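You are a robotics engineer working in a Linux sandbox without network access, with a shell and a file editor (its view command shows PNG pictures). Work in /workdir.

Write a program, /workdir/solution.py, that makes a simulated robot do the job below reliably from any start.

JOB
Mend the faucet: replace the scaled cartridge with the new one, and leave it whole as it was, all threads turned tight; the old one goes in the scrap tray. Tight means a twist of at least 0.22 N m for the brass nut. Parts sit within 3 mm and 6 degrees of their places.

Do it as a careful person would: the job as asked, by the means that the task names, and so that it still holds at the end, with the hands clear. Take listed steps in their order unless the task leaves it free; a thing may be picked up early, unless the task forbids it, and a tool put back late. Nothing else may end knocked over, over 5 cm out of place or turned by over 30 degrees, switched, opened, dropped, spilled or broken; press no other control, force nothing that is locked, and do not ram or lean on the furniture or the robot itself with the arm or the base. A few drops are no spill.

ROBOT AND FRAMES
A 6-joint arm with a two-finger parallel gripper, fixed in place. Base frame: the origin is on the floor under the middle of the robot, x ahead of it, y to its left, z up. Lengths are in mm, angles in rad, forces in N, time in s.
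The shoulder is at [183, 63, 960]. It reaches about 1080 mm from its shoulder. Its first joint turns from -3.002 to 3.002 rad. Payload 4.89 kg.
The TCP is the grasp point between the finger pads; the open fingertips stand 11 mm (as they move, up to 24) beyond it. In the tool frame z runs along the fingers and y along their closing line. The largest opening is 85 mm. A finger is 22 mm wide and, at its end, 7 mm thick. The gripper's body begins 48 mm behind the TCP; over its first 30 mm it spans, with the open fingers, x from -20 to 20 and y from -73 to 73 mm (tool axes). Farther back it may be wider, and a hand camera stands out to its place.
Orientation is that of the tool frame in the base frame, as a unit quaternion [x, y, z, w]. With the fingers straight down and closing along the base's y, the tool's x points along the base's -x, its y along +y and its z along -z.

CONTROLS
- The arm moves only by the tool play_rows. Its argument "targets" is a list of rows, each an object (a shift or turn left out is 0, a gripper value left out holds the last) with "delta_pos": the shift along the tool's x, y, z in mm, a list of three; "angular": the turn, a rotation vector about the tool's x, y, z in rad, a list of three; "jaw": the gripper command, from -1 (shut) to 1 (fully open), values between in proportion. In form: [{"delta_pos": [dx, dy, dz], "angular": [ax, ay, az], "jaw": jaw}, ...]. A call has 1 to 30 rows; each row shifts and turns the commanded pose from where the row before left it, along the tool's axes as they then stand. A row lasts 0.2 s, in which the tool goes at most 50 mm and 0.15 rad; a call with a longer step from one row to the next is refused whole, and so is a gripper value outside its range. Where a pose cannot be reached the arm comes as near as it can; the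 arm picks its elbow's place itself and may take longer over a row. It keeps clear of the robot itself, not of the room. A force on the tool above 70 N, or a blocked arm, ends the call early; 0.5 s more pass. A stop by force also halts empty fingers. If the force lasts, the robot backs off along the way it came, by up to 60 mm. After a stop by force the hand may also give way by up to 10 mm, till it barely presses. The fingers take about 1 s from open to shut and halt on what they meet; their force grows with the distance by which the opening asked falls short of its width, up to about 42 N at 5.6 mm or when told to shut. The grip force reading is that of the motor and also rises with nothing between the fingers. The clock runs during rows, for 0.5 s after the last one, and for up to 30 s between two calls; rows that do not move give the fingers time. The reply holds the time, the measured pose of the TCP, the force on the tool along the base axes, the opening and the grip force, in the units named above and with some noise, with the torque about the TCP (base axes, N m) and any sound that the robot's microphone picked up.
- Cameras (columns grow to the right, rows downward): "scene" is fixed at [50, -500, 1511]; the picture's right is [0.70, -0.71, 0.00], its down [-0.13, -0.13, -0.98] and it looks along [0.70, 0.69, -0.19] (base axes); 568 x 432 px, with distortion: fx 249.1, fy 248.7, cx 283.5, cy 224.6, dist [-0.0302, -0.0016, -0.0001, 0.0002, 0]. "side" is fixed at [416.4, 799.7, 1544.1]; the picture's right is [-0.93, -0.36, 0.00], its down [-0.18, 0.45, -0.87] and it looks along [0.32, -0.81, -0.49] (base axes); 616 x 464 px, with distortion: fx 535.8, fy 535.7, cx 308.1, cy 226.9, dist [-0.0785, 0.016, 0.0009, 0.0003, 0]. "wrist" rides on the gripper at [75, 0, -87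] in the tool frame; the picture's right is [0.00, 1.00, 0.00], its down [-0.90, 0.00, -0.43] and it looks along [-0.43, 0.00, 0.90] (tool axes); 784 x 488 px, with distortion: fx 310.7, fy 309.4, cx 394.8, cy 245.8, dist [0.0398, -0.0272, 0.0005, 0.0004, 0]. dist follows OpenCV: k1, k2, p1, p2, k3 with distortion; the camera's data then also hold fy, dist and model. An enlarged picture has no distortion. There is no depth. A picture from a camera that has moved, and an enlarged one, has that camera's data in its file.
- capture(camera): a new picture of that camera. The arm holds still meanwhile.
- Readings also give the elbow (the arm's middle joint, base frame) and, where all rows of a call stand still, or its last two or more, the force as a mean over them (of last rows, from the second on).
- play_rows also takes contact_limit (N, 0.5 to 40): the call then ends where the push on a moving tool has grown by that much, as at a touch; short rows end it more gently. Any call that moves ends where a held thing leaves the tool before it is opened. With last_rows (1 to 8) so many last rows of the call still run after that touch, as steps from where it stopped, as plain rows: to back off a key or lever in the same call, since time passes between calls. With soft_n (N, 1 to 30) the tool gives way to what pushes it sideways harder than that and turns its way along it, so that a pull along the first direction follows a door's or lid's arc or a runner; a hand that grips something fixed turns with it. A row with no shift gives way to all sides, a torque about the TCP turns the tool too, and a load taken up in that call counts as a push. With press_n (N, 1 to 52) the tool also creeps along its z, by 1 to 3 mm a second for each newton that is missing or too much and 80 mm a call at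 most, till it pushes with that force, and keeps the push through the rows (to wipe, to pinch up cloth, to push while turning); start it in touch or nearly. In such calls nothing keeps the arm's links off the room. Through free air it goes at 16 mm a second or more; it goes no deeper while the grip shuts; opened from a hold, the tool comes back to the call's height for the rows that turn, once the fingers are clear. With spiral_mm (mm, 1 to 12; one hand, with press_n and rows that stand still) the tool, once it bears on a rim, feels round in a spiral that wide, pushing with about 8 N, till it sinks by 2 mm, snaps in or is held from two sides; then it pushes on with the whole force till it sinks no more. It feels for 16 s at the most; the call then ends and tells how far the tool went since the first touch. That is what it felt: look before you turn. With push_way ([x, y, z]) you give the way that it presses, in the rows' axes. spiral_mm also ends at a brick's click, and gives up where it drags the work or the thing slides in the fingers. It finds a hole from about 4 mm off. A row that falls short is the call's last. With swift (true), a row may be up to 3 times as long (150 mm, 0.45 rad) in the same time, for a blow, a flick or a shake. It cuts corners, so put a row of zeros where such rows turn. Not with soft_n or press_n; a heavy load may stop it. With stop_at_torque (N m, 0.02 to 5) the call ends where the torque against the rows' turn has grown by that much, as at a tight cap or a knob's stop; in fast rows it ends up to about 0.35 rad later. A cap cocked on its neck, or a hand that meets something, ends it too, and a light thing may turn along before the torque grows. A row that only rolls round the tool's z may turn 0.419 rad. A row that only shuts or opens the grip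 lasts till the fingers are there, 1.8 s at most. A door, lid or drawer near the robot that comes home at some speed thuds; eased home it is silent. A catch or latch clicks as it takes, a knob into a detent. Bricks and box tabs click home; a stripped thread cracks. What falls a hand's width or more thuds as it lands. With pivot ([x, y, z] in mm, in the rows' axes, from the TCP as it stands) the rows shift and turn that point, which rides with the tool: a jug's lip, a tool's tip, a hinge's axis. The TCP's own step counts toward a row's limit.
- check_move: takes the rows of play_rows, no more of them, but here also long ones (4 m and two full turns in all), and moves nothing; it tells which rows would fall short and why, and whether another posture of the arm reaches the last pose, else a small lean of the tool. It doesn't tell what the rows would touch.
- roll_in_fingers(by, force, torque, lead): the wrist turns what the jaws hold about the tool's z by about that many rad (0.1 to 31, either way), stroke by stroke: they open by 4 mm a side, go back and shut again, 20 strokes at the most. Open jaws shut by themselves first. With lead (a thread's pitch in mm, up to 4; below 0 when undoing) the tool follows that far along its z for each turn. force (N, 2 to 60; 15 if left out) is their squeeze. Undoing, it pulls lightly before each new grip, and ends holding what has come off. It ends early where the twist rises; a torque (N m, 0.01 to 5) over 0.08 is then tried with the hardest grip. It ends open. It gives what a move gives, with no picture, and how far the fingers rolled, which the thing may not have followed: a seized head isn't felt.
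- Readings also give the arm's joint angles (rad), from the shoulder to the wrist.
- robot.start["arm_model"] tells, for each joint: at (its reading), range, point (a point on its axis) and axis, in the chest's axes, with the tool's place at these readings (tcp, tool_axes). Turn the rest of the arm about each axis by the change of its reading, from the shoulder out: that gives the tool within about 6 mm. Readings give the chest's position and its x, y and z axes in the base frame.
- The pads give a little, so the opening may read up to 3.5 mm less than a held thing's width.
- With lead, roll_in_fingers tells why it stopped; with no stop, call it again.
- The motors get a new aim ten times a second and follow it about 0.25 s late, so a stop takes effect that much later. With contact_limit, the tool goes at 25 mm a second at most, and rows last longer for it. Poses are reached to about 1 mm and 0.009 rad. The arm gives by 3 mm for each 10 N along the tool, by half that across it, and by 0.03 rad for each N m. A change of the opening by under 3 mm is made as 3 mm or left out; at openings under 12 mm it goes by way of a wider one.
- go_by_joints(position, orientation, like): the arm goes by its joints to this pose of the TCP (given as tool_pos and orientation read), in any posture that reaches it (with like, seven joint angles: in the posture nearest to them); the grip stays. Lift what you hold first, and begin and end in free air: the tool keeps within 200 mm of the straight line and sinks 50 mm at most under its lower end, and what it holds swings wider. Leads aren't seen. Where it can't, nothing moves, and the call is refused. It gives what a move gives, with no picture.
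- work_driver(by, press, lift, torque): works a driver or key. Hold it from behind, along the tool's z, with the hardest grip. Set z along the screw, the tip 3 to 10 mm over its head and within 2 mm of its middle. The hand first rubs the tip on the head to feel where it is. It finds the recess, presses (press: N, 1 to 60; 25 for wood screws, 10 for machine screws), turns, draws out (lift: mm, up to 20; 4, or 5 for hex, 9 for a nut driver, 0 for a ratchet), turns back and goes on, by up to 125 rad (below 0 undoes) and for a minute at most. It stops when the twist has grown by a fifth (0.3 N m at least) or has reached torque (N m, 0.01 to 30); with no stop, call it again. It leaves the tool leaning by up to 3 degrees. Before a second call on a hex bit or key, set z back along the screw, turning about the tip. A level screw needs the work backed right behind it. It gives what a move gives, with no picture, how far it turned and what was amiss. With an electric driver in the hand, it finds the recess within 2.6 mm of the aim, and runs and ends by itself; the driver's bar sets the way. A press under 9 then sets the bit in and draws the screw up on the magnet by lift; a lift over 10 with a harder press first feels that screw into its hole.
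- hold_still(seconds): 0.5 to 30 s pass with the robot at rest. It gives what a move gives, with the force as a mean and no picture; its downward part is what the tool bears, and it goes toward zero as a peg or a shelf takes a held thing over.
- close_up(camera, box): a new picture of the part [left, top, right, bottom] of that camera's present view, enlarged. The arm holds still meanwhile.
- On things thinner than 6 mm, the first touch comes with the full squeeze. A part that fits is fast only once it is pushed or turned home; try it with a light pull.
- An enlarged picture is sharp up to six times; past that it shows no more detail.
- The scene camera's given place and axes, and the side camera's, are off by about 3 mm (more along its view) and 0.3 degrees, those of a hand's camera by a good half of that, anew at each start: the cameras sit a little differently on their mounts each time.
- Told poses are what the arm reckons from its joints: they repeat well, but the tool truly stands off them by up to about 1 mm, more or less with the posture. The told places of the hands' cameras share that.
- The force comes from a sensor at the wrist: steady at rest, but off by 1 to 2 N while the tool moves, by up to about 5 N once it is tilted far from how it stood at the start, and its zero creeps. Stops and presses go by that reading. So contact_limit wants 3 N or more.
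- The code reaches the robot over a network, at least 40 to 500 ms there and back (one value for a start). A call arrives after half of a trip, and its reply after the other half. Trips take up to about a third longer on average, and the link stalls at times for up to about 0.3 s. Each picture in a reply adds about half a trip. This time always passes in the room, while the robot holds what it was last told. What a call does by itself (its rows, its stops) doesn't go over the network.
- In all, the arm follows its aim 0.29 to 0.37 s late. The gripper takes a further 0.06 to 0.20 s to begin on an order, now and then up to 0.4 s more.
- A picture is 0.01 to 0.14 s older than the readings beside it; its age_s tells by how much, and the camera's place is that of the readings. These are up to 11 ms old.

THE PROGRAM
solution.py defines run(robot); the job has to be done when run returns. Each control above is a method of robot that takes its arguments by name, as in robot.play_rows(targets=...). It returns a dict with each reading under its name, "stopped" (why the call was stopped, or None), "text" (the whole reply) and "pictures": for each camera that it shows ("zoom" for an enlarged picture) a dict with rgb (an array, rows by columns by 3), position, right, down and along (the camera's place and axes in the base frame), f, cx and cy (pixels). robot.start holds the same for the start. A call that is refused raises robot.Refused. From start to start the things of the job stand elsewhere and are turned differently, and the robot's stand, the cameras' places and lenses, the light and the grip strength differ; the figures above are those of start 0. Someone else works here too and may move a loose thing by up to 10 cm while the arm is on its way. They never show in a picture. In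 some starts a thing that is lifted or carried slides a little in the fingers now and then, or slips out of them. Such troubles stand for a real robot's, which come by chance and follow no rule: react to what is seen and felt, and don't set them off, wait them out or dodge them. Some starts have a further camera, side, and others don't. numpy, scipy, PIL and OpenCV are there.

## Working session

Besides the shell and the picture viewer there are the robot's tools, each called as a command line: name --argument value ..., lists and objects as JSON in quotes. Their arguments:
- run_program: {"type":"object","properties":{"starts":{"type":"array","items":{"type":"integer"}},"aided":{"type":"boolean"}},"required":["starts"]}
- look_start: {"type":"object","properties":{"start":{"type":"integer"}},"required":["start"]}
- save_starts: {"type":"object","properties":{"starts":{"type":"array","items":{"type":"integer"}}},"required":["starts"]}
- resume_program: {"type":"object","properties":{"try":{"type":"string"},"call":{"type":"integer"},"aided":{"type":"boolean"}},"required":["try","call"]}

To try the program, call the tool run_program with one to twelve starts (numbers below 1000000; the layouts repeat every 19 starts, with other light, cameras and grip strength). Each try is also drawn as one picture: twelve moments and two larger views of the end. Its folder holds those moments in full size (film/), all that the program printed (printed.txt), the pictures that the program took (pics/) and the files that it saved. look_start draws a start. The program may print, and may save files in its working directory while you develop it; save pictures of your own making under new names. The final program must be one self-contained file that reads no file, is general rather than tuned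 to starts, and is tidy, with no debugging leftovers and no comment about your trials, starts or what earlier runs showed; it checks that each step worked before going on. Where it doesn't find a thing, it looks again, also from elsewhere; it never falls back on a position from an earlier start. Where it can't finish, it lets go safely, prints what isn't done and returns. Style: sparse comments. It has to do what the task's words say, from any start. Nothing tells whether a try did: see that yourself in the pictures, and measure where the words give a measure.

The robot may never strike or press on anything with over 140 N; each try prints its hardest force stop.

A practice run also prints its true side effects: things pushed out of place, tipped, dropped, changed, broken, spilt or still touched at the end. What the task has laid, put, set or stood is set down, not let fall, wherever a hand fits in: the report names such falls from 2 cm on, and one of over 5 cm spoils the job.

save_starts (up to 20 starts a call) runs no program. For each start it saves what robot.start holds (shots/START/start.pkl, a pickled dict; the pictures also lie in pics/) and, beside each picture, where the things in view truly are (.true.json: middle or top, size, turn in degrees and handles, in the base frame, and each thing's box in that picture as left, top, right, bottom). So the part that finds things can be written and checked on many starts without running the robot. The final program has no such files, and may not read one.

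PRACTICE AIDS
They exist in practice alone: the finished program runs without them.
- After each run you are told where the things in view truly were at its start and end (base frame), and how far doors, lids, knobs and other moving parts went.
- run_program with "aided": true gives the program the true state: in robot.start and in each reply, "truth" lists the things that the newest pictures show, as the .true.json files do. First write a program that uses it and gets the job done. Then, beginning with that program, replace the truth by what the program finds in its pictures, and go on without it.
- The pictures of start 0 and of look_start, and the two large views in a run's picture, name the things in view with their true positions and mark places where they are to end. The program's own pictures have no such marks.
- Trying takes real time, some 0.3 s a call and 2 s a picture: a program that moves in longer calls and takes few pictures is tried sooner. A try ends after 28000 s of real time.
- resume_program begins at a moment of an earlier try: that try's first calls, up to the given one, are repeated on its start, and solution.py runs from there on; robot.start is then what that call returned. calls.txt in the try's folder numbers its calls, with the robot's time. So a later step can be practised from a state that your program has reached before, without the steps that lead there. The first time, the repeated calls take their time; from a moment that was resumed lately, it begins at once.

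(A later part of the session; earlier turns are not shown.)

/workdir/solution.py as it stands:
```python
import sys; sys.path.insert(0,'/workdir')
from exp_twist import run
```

resume_program --try "055_start205" --call 244

```text
start 205: the program ran to its end; ended at 534 s after 29 calls; force stops 0; side effects: faucet nut is still touched; picture: runs/060_start205/film.png
truly, at the start (base frame, mm): new cartridge middle [709.0, 366.0, 917.0], turned 54.0 degrees; faucet dome middle [661.0, 492.0, 990.0], turned -45.0 degrees; faucet lever middle [637.0, 515.0, 1034.0], turned -45.0 degrees; scaled cartridge middle [661.0, 492.0, 995.0], turned -45.0 degrees; scrap tray top [428.0, 704.0, 884.0], turned 45.0 degrees
truly, at the end (base frame, mm): new cartridge middle [661.0, 491.0, 995.0], turned -175.0 degrees; faucet dome middle [878.0, 203.0, 896.0], turned -90.0 degrees; brass nut middle [661.0, 491.0, 987.0], turned 47.0 degrees; faucet lever middle [824.0, 283.0, 898.0], turned 30.0 degrees; scaled cartridge middle [442.0, 719.0, 921.0], turned -29.0 degrees; scrap tray top [428.0, 704.0, 884.0], turned 45.0 degrees; kitchen faucet middle [615.0, 537.0, 942.0], turned -45.0 degrees; toe kick panel middle [756.0, 658.0, 888.0], turned -45.0 degrees; charged battery gauge button middle [779.0, 772.0, 895.0], slid to -0.0 (shut 0.0, open 2.0); scrap tray middle [428.0, 704.0, 894.0], turned 45.0 degrees; glue block middle [608.0, 820.0, 897.0], turned -40.0 degrees; salvaged batten middle [983.0, 403.0, 899.0], turned -47.0 degrees; charged battery middle [811.0, 826.0, 906.0], turned -138.0 degrees; hanging cleat middle [1061.0, 481.0, 899.0], turned -43.0 degrees; glue gun trigger middle [1032.0, 738.0, 1015.0], slid to -0.0 (shut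 0.0, open 12.0)
truly, parts that move: charged battery gauge button slides from 0 (shut) to 2 (open) mm: -0 at the start, -0 to -0 on the way, -0 at the end; glue gun trigger slides from 0 (shut) to 12 (open) mm: -0 at the start, -0 to -0 on the way, -0 at the end; impact driver chuck turns from 0 (shut) to 360 (open) degrees: 0 at the start, 0 to 0 on the way, 0 at the end; impact driver trigger slides from 0 (shut) to 7 (open) mm: -0 at the start, -0 to -0 on the way, -0 at the end; vice jaw slides from 0 (shut) to 80 (open) mm: -0 at the start, -0 to -0 on the way, -0 at the end; vice screw bar turns from 0 (shut) to 200 (open) degrees: -0 at the start, -0 to -0 on the way, -0 at the end
opening 46.4 tcp z 1001.1 held twist 0.37
zero -0.01 undoing: -0.04 0.14 0.40 0.59 0.55 0.63 0.55 0.47 0.37 0.42 0.33 0.33 0.23 0.09 0.11 0.08 0.09 0.04 0.02 0.01 0.02 -0.01
```

resume_program --try "055_start206" --call 316

```text
start 206: the program ran to its end; ended at 673 s after 29 calls; force stops 0; side effects: faucet nut is still touched; picture: runs/061_start206/film.png
truly, at the start (base frame, mm): new cartridge middle [727.0, 494.0, 917.0], turned 104.0 degrees; faucet dome middle [555.0, 598.0, 990.0], turned -45.0 degrees; faucet lever middle [531.0, 621.0, 1034.0], turned -45.0 degrees; scrap tray top [322.0, 810.0, 884.0], turned 45.0 degrees
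truly, at the end (base frame, mm): new cartridge middle [555.0, 597.0, 995.0], turned -121.0 degrees; faucet dome middle [747.0, 357.0, 896.0], turned -90.0 degrees; brass nut middle [555.0, 597.0, 987.0], turned 41.0 degrees; faucet lever middle [642.0, 401.0, 898.0], turned 120.0 degrees; scaled cartridge middle [306.0, 795.0, 921.0], turned -31.0 degrees; scrap tray top [322.0, 810.0, 884.0], turned 45.0 degrees; kitchen faucet middle [509.0, 643.0, 942.0], turned -45.0 degrees; toe kick panel middle [650.0, 764.0, 888.0], turned -45.0 degrees; left batten screw middle [802.0, 590.0, 910.0], slid to 22.0 (shut 0.0, open 22.0); charged battery gauge button middle [673.0, 878.0, 895.0], slid to -0.0 (shut 0.0, open 2.0); scrap tray middle [322.0, 810.0, 894.0], turned 45.0 degrees; left cleat screw middle [881.0, 655.0, 932.0], slid to 0.0 (shut 0.0, open 22.0); glue block middle [502.0, 926.0, 897.0], turned -40.0 degrees; salvaged batten middle [877.0, 509.0, 899.0], turned -47.0 degrees; charged battery middle [705.0, 932.0, 906.0], turned -138.0 degrees; hanging cleat middle [954.0, 587.0, 899.0], turned -43.0 degrees
truly, parts that move: left batten screw slides from 0 (shut) to 22 (open) mm: 22 at the start, 22 to 22 on the way, 22 at the end; left cleat screw slides from 0 (shut) to 22 (open) mm: 0 at the start, 0 to 0 on the way, 0 at the end; glue gun trigger slides from 0 (shut) to 12 (open) mm: -0 at the start, -0 to -0 on the way, -0 at the end; impact driver chuck turns from 0 (shut) to 360 (open) degrees: 0 at the start, 0 to 0 on the way, 0 at the end; glue gun switch turns from -25 (shut) to 25 (open) degrees: -25 at the start, -25 to -25 on the way, -25 at the end; glue gun battery gauge button slides from 0 (shut) to 2 (open) mm: -0 at the start, -0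 to -0 on the way, -0 at the end; flat battery gauge button slides from 0 (shut) to 2 (open) mm: -0 at the start, -0 to -0 on the way, -0 at the end; cordless drill chuck turns from 0 (shut) to 360 (open) degrees: 0 at the start, 0 to 0 on the way, 0 at the end
opening 46.8 tcp z 1000.0 held twist 0.54
zero 0.01 undoing: 0.07 0.02 0.21 0.37 0.19 0.44 0.66 0.47 0.78 0.79 0.84 0.72 0.74 0.73 0.74 0.65 0.64 0.58 0.48 0.42 0.34 0.27
```

resume_program --try "055_start207" --call 260

```text
start 207: the program ran to its end; ended at 500 s after 29 calls; force stops 0; side effects: none; picture: runs/062_start207/film.png
truly, at the start (base frame, mm): new cartridge middle [786.0, 444.0, 917.0], turned -170.0 degrees; faucet dome middle [661.0, 492.0, 990.0], turned -45.0 degrees; faucet lever middle [637.0, 515.0, 1034.0], turned -45.0 degrees; scaled cartridge middle [661.0, 492.0, 995.0], turned -45.0 degrees; scrap tray top [428.0, 704.0, 884.0], turned 45.0 degrees
truly, at the end (base frame, mm): new cartridge middle [661.0, 491.0, 995.0], turned -36.0 degrees; faucet dome middle [853.0, 227.0, 896.0], turned -61.0 degrees; brass nut middle [661.0, 491.0, 987.0], turned 34.0 degrees; faucet lever middle [771.0, 324.0, 898.0], turned 0.0 degrees; scaled cartridge middle [441.0, 717.0, 921.0], turned -30.0 degrees; scrap tray top [428.0, 704.0, 884.0], turned 45.0 degrees; kitchen faucet middle [615.0, 537.0, 942.0], turned -45.0 degrees; toe kick panel middle [756.0, 658.0, 888.0], turned -45.0 degrees; left batten screw middle [908.0, 484.0, 910.0], slid to 22.0 (shut 0.0, open 22.0); charged battery gauge button middle [779.0, 772.0, 895.0], slid to -0.0 (shut 0.0, open 2.0); left cleat screw middle [987.0, 549.0, 932.0], slid to 0.0 (shut 0.0, open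 22.0); scrap tray middle [428.0, 704.0, 894.0], turned 45.0 degrees; glue block middle [608.0, 820.0, 897.0], turned -40.0 degrees; salvaged batten middle [983.0, 403.0, 899.0], turned -47.0 degrees; charged battery middle [811.0, 826.0, 906.0], turned -138.0 degrees; hanging cleat middle [1061.0, 481.0, 899.0], turned -43.0 degrees
truly, parts that move: left batten screw slides from 0 (shut) to 22 (open) mm: 22 at the start, 22 to 22 on the way, 22 at the end; impact driver chuck turns from 0 (shut) to 360 (open) degrees: 0 at the start, 0 to 0 on the way, 0 at the end; vice jaw slides from 0 (shut) to 80 (open) mm: -0 at the start, -0 to -0 on the way, -0 at the end; vice screw bar turns from 0 (shut) to 200 (open) degrees: -0 at the start, -0 to -0 on the way, -0 at the end; charged battery gauge button slides from 0 (shut) to 2 (open) mm: -0 at the start, -0 to -0 on the way, -0 at the end; left cleat screw slides from 0 (shut) to 22 (open) mm: 0 at the start, 0 to 0 on the way, 0 at the end
opening 58.8 tcp z 1069.6 held twist -0.04
zero -0.03 undoing: 0.01 0.01 -0.00 -0.00 -0.00 -0.01 -0.02 -0.02 -0.02 -0.01 -0.01 -0.01 -0.01 -0.01 -0.00 -0.00 0.01 -0.01 0.01 -0.02 -0.02 -0.01
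```

resume_program --try "055_start208" --call 266

```text
start 208: the program ran to its end; ended at 555 s after 29 calls; force stops 0; side effects: faucet nut is still touched; picture: runs/063_start208/film.png
truly, at the start (base frame, mm): new cartridge middle [828.0, 390.0, 917.0], turned 6.0 degrees; faucet dome middle [661.0, 491.0, 990.0], turned -45.0 degrees; faucet lever middle [637.0, 515.0, 1034.0], turned -45.0 degrees; scrap tray top [428.0, 704.0, 884.0], turned 45.0 degrees; vice screw bar middle [39.0, 675.0, 926.0], turned to -0.0 degrees (shut 0.0, open 200.0)
truly, at the end (base frame, mm): new cartridge middle [661.0, 490.0, 995.0], turned 142.0 degrees; faucet dome middle [853.0, 251.0, 896.0], turned -91.0 degrees; brass nut middle [661.0, 490.0, 987.0], turned 71.0 degrees; faucet lever middle [751.0, 294.0, 898.0], turned 120.0 degrees; scrap tray top [428.0, 704.0, 884.0], turned 45.0 degrees; kitchen faucet middle [615.0, 537.0, 942.0], turned -46.0 degrees; toe kick panel middle [757.0, 658.0, 888.0], turned -45.0 degrees; charged battery gauge button middle [779.0, 772.0, 895.0], slid to -0.0 (shut 0.0, open 2.0); scrap tray middle [428.0, 704.0, 894.0], turned 45.0 degrees; left cleat screw middle [988.0, 549.0, 932.0], slid to 0.0 (shut 0.0, open 22.0); glue block middle [608.0, 820.0, 897.0], turned -40.0 degrees; salvaged batten middle [983.0, 403.0, 899.0], turned -47.0 degrees; charged battery middle [811.0, 826.0, 906.0], turned -138.0 degrees; middle cleat screw middle [1061.0, 481.0, 932.0], slid to 0.0 (shut 0.0, open 22.0); hanging cleat middle [1061.0, 481.0, 899.0], turned -43.0 degrees; glue gun trigger middle [1032.0, 738.0, 1015.0], slid to -0.0 (shut 0.0, open 12.0)
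truly, parts that move: vice screw bar turns from 0 (shut) to 200 (open) degrees: -0 at the start, -0 to -0 on the way, -0 at the end; vice jaw slides from 0 (shut) to 80 (open) mm: -0 at the start, -0 to -0 on the way, -0 at the end; left cleat screw slides from 0 (shut) to 22 (open) mm: 0 at the start, 0 to 0 on the way, 0 at the end; middle cleat screw slides from 0 (shut) to 22 (open) mm: 0 at the start, 0 to 0 on the way, 0 at the end; glue gun trigger slides from 0 (shut) to 12 (open) mm: -0 at the start, -0 to -0 on the way, -0 at the end; impact driver chuck turns from 0 (shut) to 360 (open) degrees: 0 at the start, 0 to 0 on the way, 0 at the end; glue gun switch turns from -25 (shut) to 25 (open) degrees: -25 at the start, -25 to -25 on the way, -25 at the end; glue gun battery gauge button slides from 0 (shut) to 2 (open) mm: -0 at the start, -0 to -0 on the way, -0 at the end
opening 46.8 tcp z 1001.9 held twist 0.46
zero 0.01 undoing: -0.21 0.08 0.29 0.48 0.38 0.62 0.65 0.80 0.82 0.90 0.79 0.76 0.69 0.62 0.64 0.58 0.50 0.50 0.43 0.29 0.18 0.24
```

resume_program --try "055_start209" --call 259

```text
start 209: the program ran to its end; ended at 558 s after 29 calls; force stops 0; side effects: faucet nut is still touched; picture: runs/064_start209/film.png
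truly, at the start (base frame, mm): new cartridge middle [738.0, -242.0, 917.0], turned 56.0 degrees; faucet dome middle [815.0, -70.0, 990.0], turned -90.0 degrees; faucet lever middle [815.0, -37.0, 1034.0], turned -90.0 degrees; scaled cartridge middle [815.0, -70.0, 995.0], turned -90.0 degrees; scrap tray top [800.0, 245.0, 884.0], turned 0.0 degrees
truly, at the end (base frame, mm): new cartridge middle [815.0, -71.0, 995.0], turned 144.0 degrees; faucet dome middle [864.0, -238.0, 896.0], turned -90.0 degrees; brass nut middle [814.0, -71.0, 987.0], turned -4.0 degrees; faucet lever middle [783.0, -406.0, 898.0], turned 0.0 degrees; scaled cartridge middle [821.0, 245.0, 921.0], turned -91.0 degrees; scrap tray top [800.0, 245.0, 884.0], turned 0.0 degrees; kitchen faucet middle [815.0, -6.0, 942.0], turned -90.0 degrees; toe kick panel middle [1000.0, -20.0, 888.0], turned -90.0 degrees; left batten screw middle [984.0, -250.0, 910.0], slid to 22.0 (shut 0.0, open 22.0); scrap tray middle [800.0, 245.0, 894.0], turned 0.0 degrees; glue block middle [1010.0, 200.0, 897.0], turned -85.0 degrees; salvaged batten middle [980.0, -360.0, 899.0], turned -92.0 degrees; charged battery middle [1158.0, 60.0, 906.0], turned 177.0 degrees; middle cleat screw middle [1090.0, -360.0, 932.0], slid to 0.0 (shut 0.0, open 22.0); hanging cleat middle [1090.0, -360.0, 899.0], turned -88.0 degrees; glue gun trigger middle [1251.0, -159.0, 1015.0], slid to -0.0 (shut 0.0, open 12.0)
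truly, parts that move: middle cleat screw slides from 0 (shut) to 22 (open) mm: 0 at the start, 0 to 0 on the way, 0 at the end; glue gun trigger slides from 0 (shut) to 12 (open) mm: -0 at the start, -0 to -0 on the way, -0 at the end; impact driver chuck turns from 0 (shut) to 360 (open) degrees: 0 at the start, 0 to 0 on the way, 0 at the end; glue gun switch turns from -25 (shut) to 25 (open) degrees: -25 at the start, -25 to -25 on the way, -25 at the end; impact driver trigger slides from 0 (shut) to 7 (open) mm: -0 at the start, -0 to -0 on the way, -0 at the end; vice jaw slides from 0 (shut) to 80 (open) mm: -0 at the start, -0 to -0 on the way, -0 at the end; vice screw bar turns from 0 (shut) to 200 (open) degrees: -0 at the start, -0 to -0 on the way, -0 at the end; left batten screw slides from 0 (shut) to 22 (open) mm: 22 at the start, 22 to 22 on the way, 22 at the end
opening 46.9 tcp z 1000.9 held twist 0.47
zero -0.01 undoing: -0.10 -0.01 0.05 0.26 0.36 0.59 0.69 0.63 0.87 0.87 0.82 0.65 0.70 0.71 0.71 0.61 0.55 0.48 0.40 0.38 0.27 0.18
```

resume_program --try "055_start210" --call 275

```text
start 210: the program ran to its end; ended at 610 s after 29 calls; force stops 0; side effects: faucet nut is still touched; picture: runs/065_start210/film.png
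truly, at the start (base frame, mm): new cartridge middle [810.0, -197.0, 917.0], turned 142.0 degrees; faucet dome middle [765.0, -70.0, 990.0], turned -90.0 degrees; faucet lever middle [765.0, -36.0, 1034.0], turned -90.0 degrees; scrap tray top [750.0, 245.0, 884.0], turned 0.0 degrees
truly, at the end (base frame, mm): new cartridge middle [765.0, -71.0, 995.0], turned -133.0 degrees; faucet dome middle [765.0, -406.0, 896.0], turned -91.0 degrees; brass nut middle [764.0, -70.0, 987.0], turned -35.0 degrees; faucet lever middle [737.0, -293.0, 898.0], turned -30.0 degrees; scaled cartridge middle [771.0, 245.0, 921.0], turned -87.0 degrees; scrap tray top [750.0, 245.0, 884.0], turned 0.0 degrees; kitchen faucet middle [765.0, -5.0, 942.0], turned -90.0 degrees; toe kick panel middle [950.0, -20.0, 888.0], turned -90.0 degrees; charged battery gauge button middle [1047.0, 45.0, 895.0], slid to -0.0 (shut 0.0, open 2.0); scrap tray middle [750.0, 245.0, 894.0], turned 0.0 degrees; salvaged batten middle [930.0, -360.0, 899.0], turned -92.0 degrees; glue block middle [960.0, 200.0, 897.0], turned -85.0 degrees; charged battery middle [1108.0, 60.0, 906.0], turned 177.0 degrees; hanging cleat middle [1040.0, -360.0, 899.0], turned -88.0 degrees; glue gun trigger middle [1201.0, -158.0, 1015.0], slid to -0.0 (shut 0.0, open 12.0); glue gun switch middle [1203.0, -157.0, 959.0], turned to -25.0 degrees (shut -25.0, open 25.0)
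truly, parts that move: glue gun trigger slides from 0 (shut) to 12 (open) mm: -0 at the start, -0 to -0 on the way, -0 at the end; right cleat screw slides from 0 (shut) to 22 (open) mm: 0 at the start, 0 to 0 on the way, 0 at the end; impact driver chuck turns from 0 (shut) to 360 (open) degrees: 0 at the start, 0 to 0 on the way, 0 at the end; glue gun switch turns from -25 (shut) to 25 (open) degrees: -25 at the start, -25 to -25 on the way, -25 at the end; impact driver trigger slides from 0 (shut) to 7 (open) mm: -0 at the start, -0 to -0 on the way, -0 at the end; vice jaw slides from 0 (shut) to 80 (open) mm: -0 at the start, -0 to -0 on the way, -0 at the end; vice screw bar turns from 0 (shut) to 200 (open) degrees: -0 at the start, -0 to -0 on the way, -0 at the end; charged battery gauge button slides from 0 (shut) to 2 (open) mm: -0 at the start, -0 to -0 on the way, -0 at the end
opening 46.8 tcp z 1002.8 held twist 0.41
zero 0.00 undoing: -0.30 -0.16 0.06 0.19 0.27 0.31 0.73 0.59 0.48 0.68 0.59 0.61 0.63 0.60 0.54 0.41 0.31 0.35 0.23 0.17 0.15 0.06
```

resume_program --try "055_start211" --call 259

```text
start 211: the program ran to its end; ended at 529 s after 29 calls; force stops 0; side effects: faucet nut is still touched; picture: runs/066_start211/film.png
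truly, at the start (base frame, mm): new cartridge middle [756.0, 399.0, 917.0], turned -156.0 degrees; faucet dome middle [661.0, 492.0, 990.0], turned -45.0 degrees; faucet lever middle [637.0, 515.0, 1034.0], turned -45.0 degrees; scaled cartridge middle [661.0, 492.0, 995.0], turned -45.0 degrees; scrap tray top [428.0, 704.0, 884.0], turned 45.0 degrees
truly, at the end (base frame, mm): new cartridge middle [661.0, 491.0, 995.0], turned -22.0 degrees; faucet dome middle [903.0, 179.0, 896.0], turned -61.0 degrees; brass nut middle [661.0, 491.0, 987.0], turned 43.0 degrees; faucet lever middle [820.0, 274.0, 898.0], turned 1.0 degrees; scaled cartridge middle [442.0, 717.0, 921.0], turned -28.0 degrees; scrap tray top [428.0, 704.0, 884.0], turned 45.0 degrees; kitchen faucet middle [615.0, 537.0, 942.0], turned -46.0 degrees; toe kick panel middle [756.0, 658.0, 888.0], turned -45.0 degrees; left batten screw middle [908.0, 484.0, 910.0], slid to 22.0 (shut 0.0, open 22.0); charged battery gauge button middle [779.0, 772.0, 895.0], slid to -0.0 (shut 0.0, open 2.0); scrap tray middle [428.0, 704.0, 894.0], turned 45.0 degrees; glue block middle [608.0, 820.0, 897.0], turned -40.0 degrees; salvaged batten middle [983.0, 403.0, 899.0], turned -47.0 degrees; charged battery middle [811.0, 826.0, 906.0], turned -138.0 degrees; hanging cleat middle [1061.0, 481.0, 899.0], turned -43.0 degrees; glue gun trigger middle [1032.0, 738.0, 1015.0], slid to -0.0 (shut 0.0, open 12.0)
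truly, parts that move: glue gun trigger slides from 0 (shut) to 12 (open) mm: -0 at the start, -0 to -0 on the way, -0 at the end; impact driver chuck turns from 0 (shut) to 360 (open) degrees: 0 at the start, 0 to 0 on the way, 0 at the end; glue gun switch turns from -25 (shut) to 25 (open) degrees: -25 at the start, -25 to -25 on the way, -25 at the end; vice jaw slides from 0 (shut) to 80 (open) mm: -0 at the start, -0 to -0 on the way, -0 at the end; vice screw bar turns from 0 (shut) to 200 (open) degrees: -0 at the start, -0 to -0 on the way, -0 at the end; left batten screw slides from 0 (shut) to 22 (open) mm: 22 at the start, 22 to 22 on the way, 22 at the end; charged battery gauge button slides from 0 (shut) to 2 (open) mm: -0 at the start, -0 to -0 on the way, -0 at the end
opening 58.8 tcp z 1001.6 held twist 0.00
zero 0.00 undoing: 0.06 0.07 0.11 0.14 0.48 0.65 0.66 0.81 0.69 0.69 0.70 0.61 0.57 0.45 0.47 0.37 0.23 0.14 0.10 0.12 0.07 0.05
```

resume_program --try "055_start212" --call 251

```text
start 212: the program ran to its end; ended at 534 s after 29 calls; force stops 0; side effects: faucet nut is still touched; picture: runs/067_start212/film.png
truly, at the start (base frame, mm): new cartridge middle [721.0, 461.0, 917.0], turned -66.0 degrees; faucet dome middle [590.0, 492.0, 990.0], turned -45.0 degrees; faucet lever middle [566.0, 515.0, 1034.0], turned -45.0 degrees; scrap tray top [357.0, 704.0, 884.0], turned 45.0 degrees
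truly, at the end (base frame, mm): new cartridge middle [591.0, 491.0, 995.0], turned 70.0 degrees; faucet dome middle [805.0, 252.0, 896.0], turned -90.0 degrees; brass nut middle [590.0, 491.0, 987.0], turned 46.0 degrees; faucet lever middle [701.0, 323.0, 898.0], turned 2.0 degrees; scaled cartridge middle [364.0, 712.0, 921.0], turned -30.0 degrees; scrap tray top [357.0, 704.0, 884.0], turned 45.0 degrees; kitchen faucet middle [545.0, 537.0, 942.0], turned -45.0 degrees; toe kick panel middle [686.0, 658.0, 888.0], turned -45.0 degrees; left batten screw middle [837.0, 484.0, 910.0], slid to 22.0 (shut 0.0, open 22.0); charged battery gauge button middle [708.0, 772.0, 895.0], slid to -0.0 (shut 0.0, open 2.0); scrap tray middle [357.0, 704.0, 894.0], turned 45.0 degrees; left cleat screw middle [917.0, 549.0, 932.0], slid to 0.0 (shut 0.0, open 22.0); glue block middle [537.0, 820.0, 897.0], turned -40.0 degrees; salvaged batten middle [912.0, 403.0, 899.0], turned -47.0 degrees; charged battery middle [740.0, 826.0, 906.0], turned -138.0 degrees; hanging cleat middle [990.0, 481.0, 899.0], turned -43.0 degrees
truly, parts that move: vice jaw slides from 0 (shut) to 80 (open) mm: -0 at the start, -0 to -0 on the way, -0 at the end; vice screw bar turns from 0 (shut) to 200 (open) degrees: -0 at the start, -0 to -0 on the way, -0 at the end; left batten screw slides from 0 (shut) to 22 (open) mm: 22 at the start, 22 to 22 on the way, 22 at the end; left cleat screw slides from 0 (shut) to 22 (open) mm: 0 at the start, 0 to 0 on the way, 0 at the end; glue gun trigger slides from 0 (shut) to 12 (open) mm: -0 at the start, -0 to -0 on the way, -0 at the end; impact driver chuck turns from 0 (shut) to 360 (open) degrees: 0 at the start, 0 to 0 on the way, 0 at the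 end; charged battery gauge button slides from 0 (shut) to 2 (open) mm: -0 at the start, -0 to -0 on the way, -0 at the end
opening 46.8 tcp z 1001.5 held twist 0.37
zero 0.04 undoing: -0.07 0.03 0.32 0.51 0.57 0.59 0.67 0.64 0.63 0.41 0.54 0.43 0.40 0.31 0.31 0.12 0.15 0.12 0.08 0.08 0.05 0.07
```

resume_program --try "055_start207" --call 258

```text
start 207: the program ran to its end; ended at 499 s after 29 calls; force stops 0; side effects: faucet nut is still touched; picture: runs/068_start207/film.png
truly, at the start (base frame, mm): new cartridge middle [786.0, 444.0, 917.0], turned -170.0 degrees; faucet dome middle [661.0, 492.0, 990.0], turned -45.0 degrees; faucet lever middle [637.0, 515.0, 1034.0], turned -45.0 degrees; scaled cartridge middle [661.0, 492.0, 995.0], turned -45.0 degrees; scrap tray top [428.0, 704.0, 884.0], turned 45.0 degrees
truly, at the end (base frame, mm): new cartridge middle [661.0, 491.0, 995.0], turned -35.0 degrees; faucet dome middle [853.0, 227.0, 896.0], turned -61.0 degrees; brass nut middle [661.0, 491.0, 987.0], turned 45.0 degrees; faucet lever middle [771.0, 324.0, 898.0], turned 0.0 degrees; scaled cartridge middle [441.0, 717.0, 921.0], turned -30.0 degrees; scrap tray top [428.0, 704.0, 884.0], turned 45.0 degrees; kitchen faucet middle [615.0, 537.0, 942.0], turned -45.0 degrees; toe kick panel middle [756.0, 658.0, 888.0], turned -45.0 degrees; left batten screw middle [908.0, 484.0, 910.0], slid to 22.0 (shut 0.0, open 22.0); charged battery gauge button middle [779.0, 772.0, 895.0], slid to -0.0 (shut 0.0, open 2.0); scrap tray middle [428.0, 704.0, 894.0], turned 45.0 degrees; salvaged batten middle [983.0, 403.0, 899.0], turned -47.0 degrees; glue block middle [608.0, 820.0, 897.0], turned -40.0 degrees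; charged battery middle [811.0, 826.0, 906.0], turned -138.0 degrees; hanging cleat middle [1061.0, 481.0, 899.0], turned -43.0 degrees
truly, parts that move: left batten screw slides from 0 (shut) to 22 (open) mm: 22 at the start, 22 to 22 on the way, 22 at the end; impact driver chuck turns from 0 (shut) to 360 (open) degrees: 0 at the start, 0 to 0 on the way, 0 at the end; vice jaw slides from 0 (shut) to 80 (open) mm: -0 at the start, -0 to -0 on the way, -0 at the end; vice screw bar turns from 0 (shut) to 200 (open) degrees: -0 at the start, -0 to -0 on the way, -0 at the end; charged battery gauge button slides from 0 (shut) to 2 (open) mm: -0 at the start, -0 to -0 on the way, -0 at the end
opening 58.8 tcp z 1001.4 held twist -0.03
zero -0.02 undoing: 0.13 0.01 0.13 0.44 0.43 0.57 0.67 0.71 0.68 0.54 0.43 0.47 0.39 0.24 0.31 0.27 0.23 0.21 0.09 0.10 0.09 0.08
```

```bash
cd /workdir; cp core.py solution.py; cmp solution.py runs/055_start212/solution.py && echo "identical to the tested program"; (cd /tmp && python -c "import runpy; print(runpy.run_path('/workdir/solution.py')['run'])"); python -m pyflakes solution.py 2>&1 | head; grep -nE "open\(|truth|pickle|imwrite|imread|/workdir|print\(" solution.py; cat src/b_vis.py src/c_det.py | grep -nE '"""|#'
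```

```text
identical to the tested program
<function run at 0x7fed5e8b3b00>
python3.13: No module named pyflakes
1239:                print(f'Trying again: {setback}')
1253:        print('The faucet is mended.')
1255:        print(f'Giving up: {impasse}. Not done: {", ".join(step[0] for step in steps)}.')
31:        """The picture spread over a grid of points, and which of them it shows clear of the fingers."""
43:        # Edges amid the slab's speckles count for little.
49:        """For 12 directions, how near each pixel is to an edge that has this normal."""
56:    """How much the surroundings of each pixel vary in every direction."""
62:    """Gradient strength along the normals, and how much it is like an edge (0 to 1)."""
70:    """For each point: the offset (mm) of the likeliest edge along its normal, and how good that edge is."""
84:    """Pulls a pose onto the edges in the views and scores it. slack: the shifts and turns to expect (6 x 6)."""
110:    """The shift that lays the outline best on the edges in the views: its score and the shifted pose."""
138:    """Refines the likeliest of some scored poses, best first. doubt(pose) tells how much counts against a pose."""
146:    """Score and pose of the part, however it lies within about 45 mm of the spot. It is likeliest to rest on a level."""
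166:    """Like locate, but slower and for any attitude: the part may lean on something or hang from it."""
177:    """The pixels of each patch in a mask, largest first."""
196:    """The most speckled place in the view: the granite slab under the faucet."""
207:    """The pixels at the middles of the blue and the red mark on the lever, which is about the expected point."""
218:    """Score and pose of a part in a close view. An upright lever's heading is read from its logo."""
231:    """Score and pose of a part in the fingers, which may have slid or turned there from the pose given."""
242:    """From sights of the logo: the camera's offset on its mount, the logo's place and the lever's heading."""
256:    """The pose of the red tray, with x along its length."""
274:    """The places on the grid where two views from one pose differ."""
288:    """The speckles on the slab's top that show in a view: where they are in the faucet's frame, and their descriptors."""
296:    """The slab's shift and turn in the faucet's frame since the reference was taken, or None if it is not recognised."""
```

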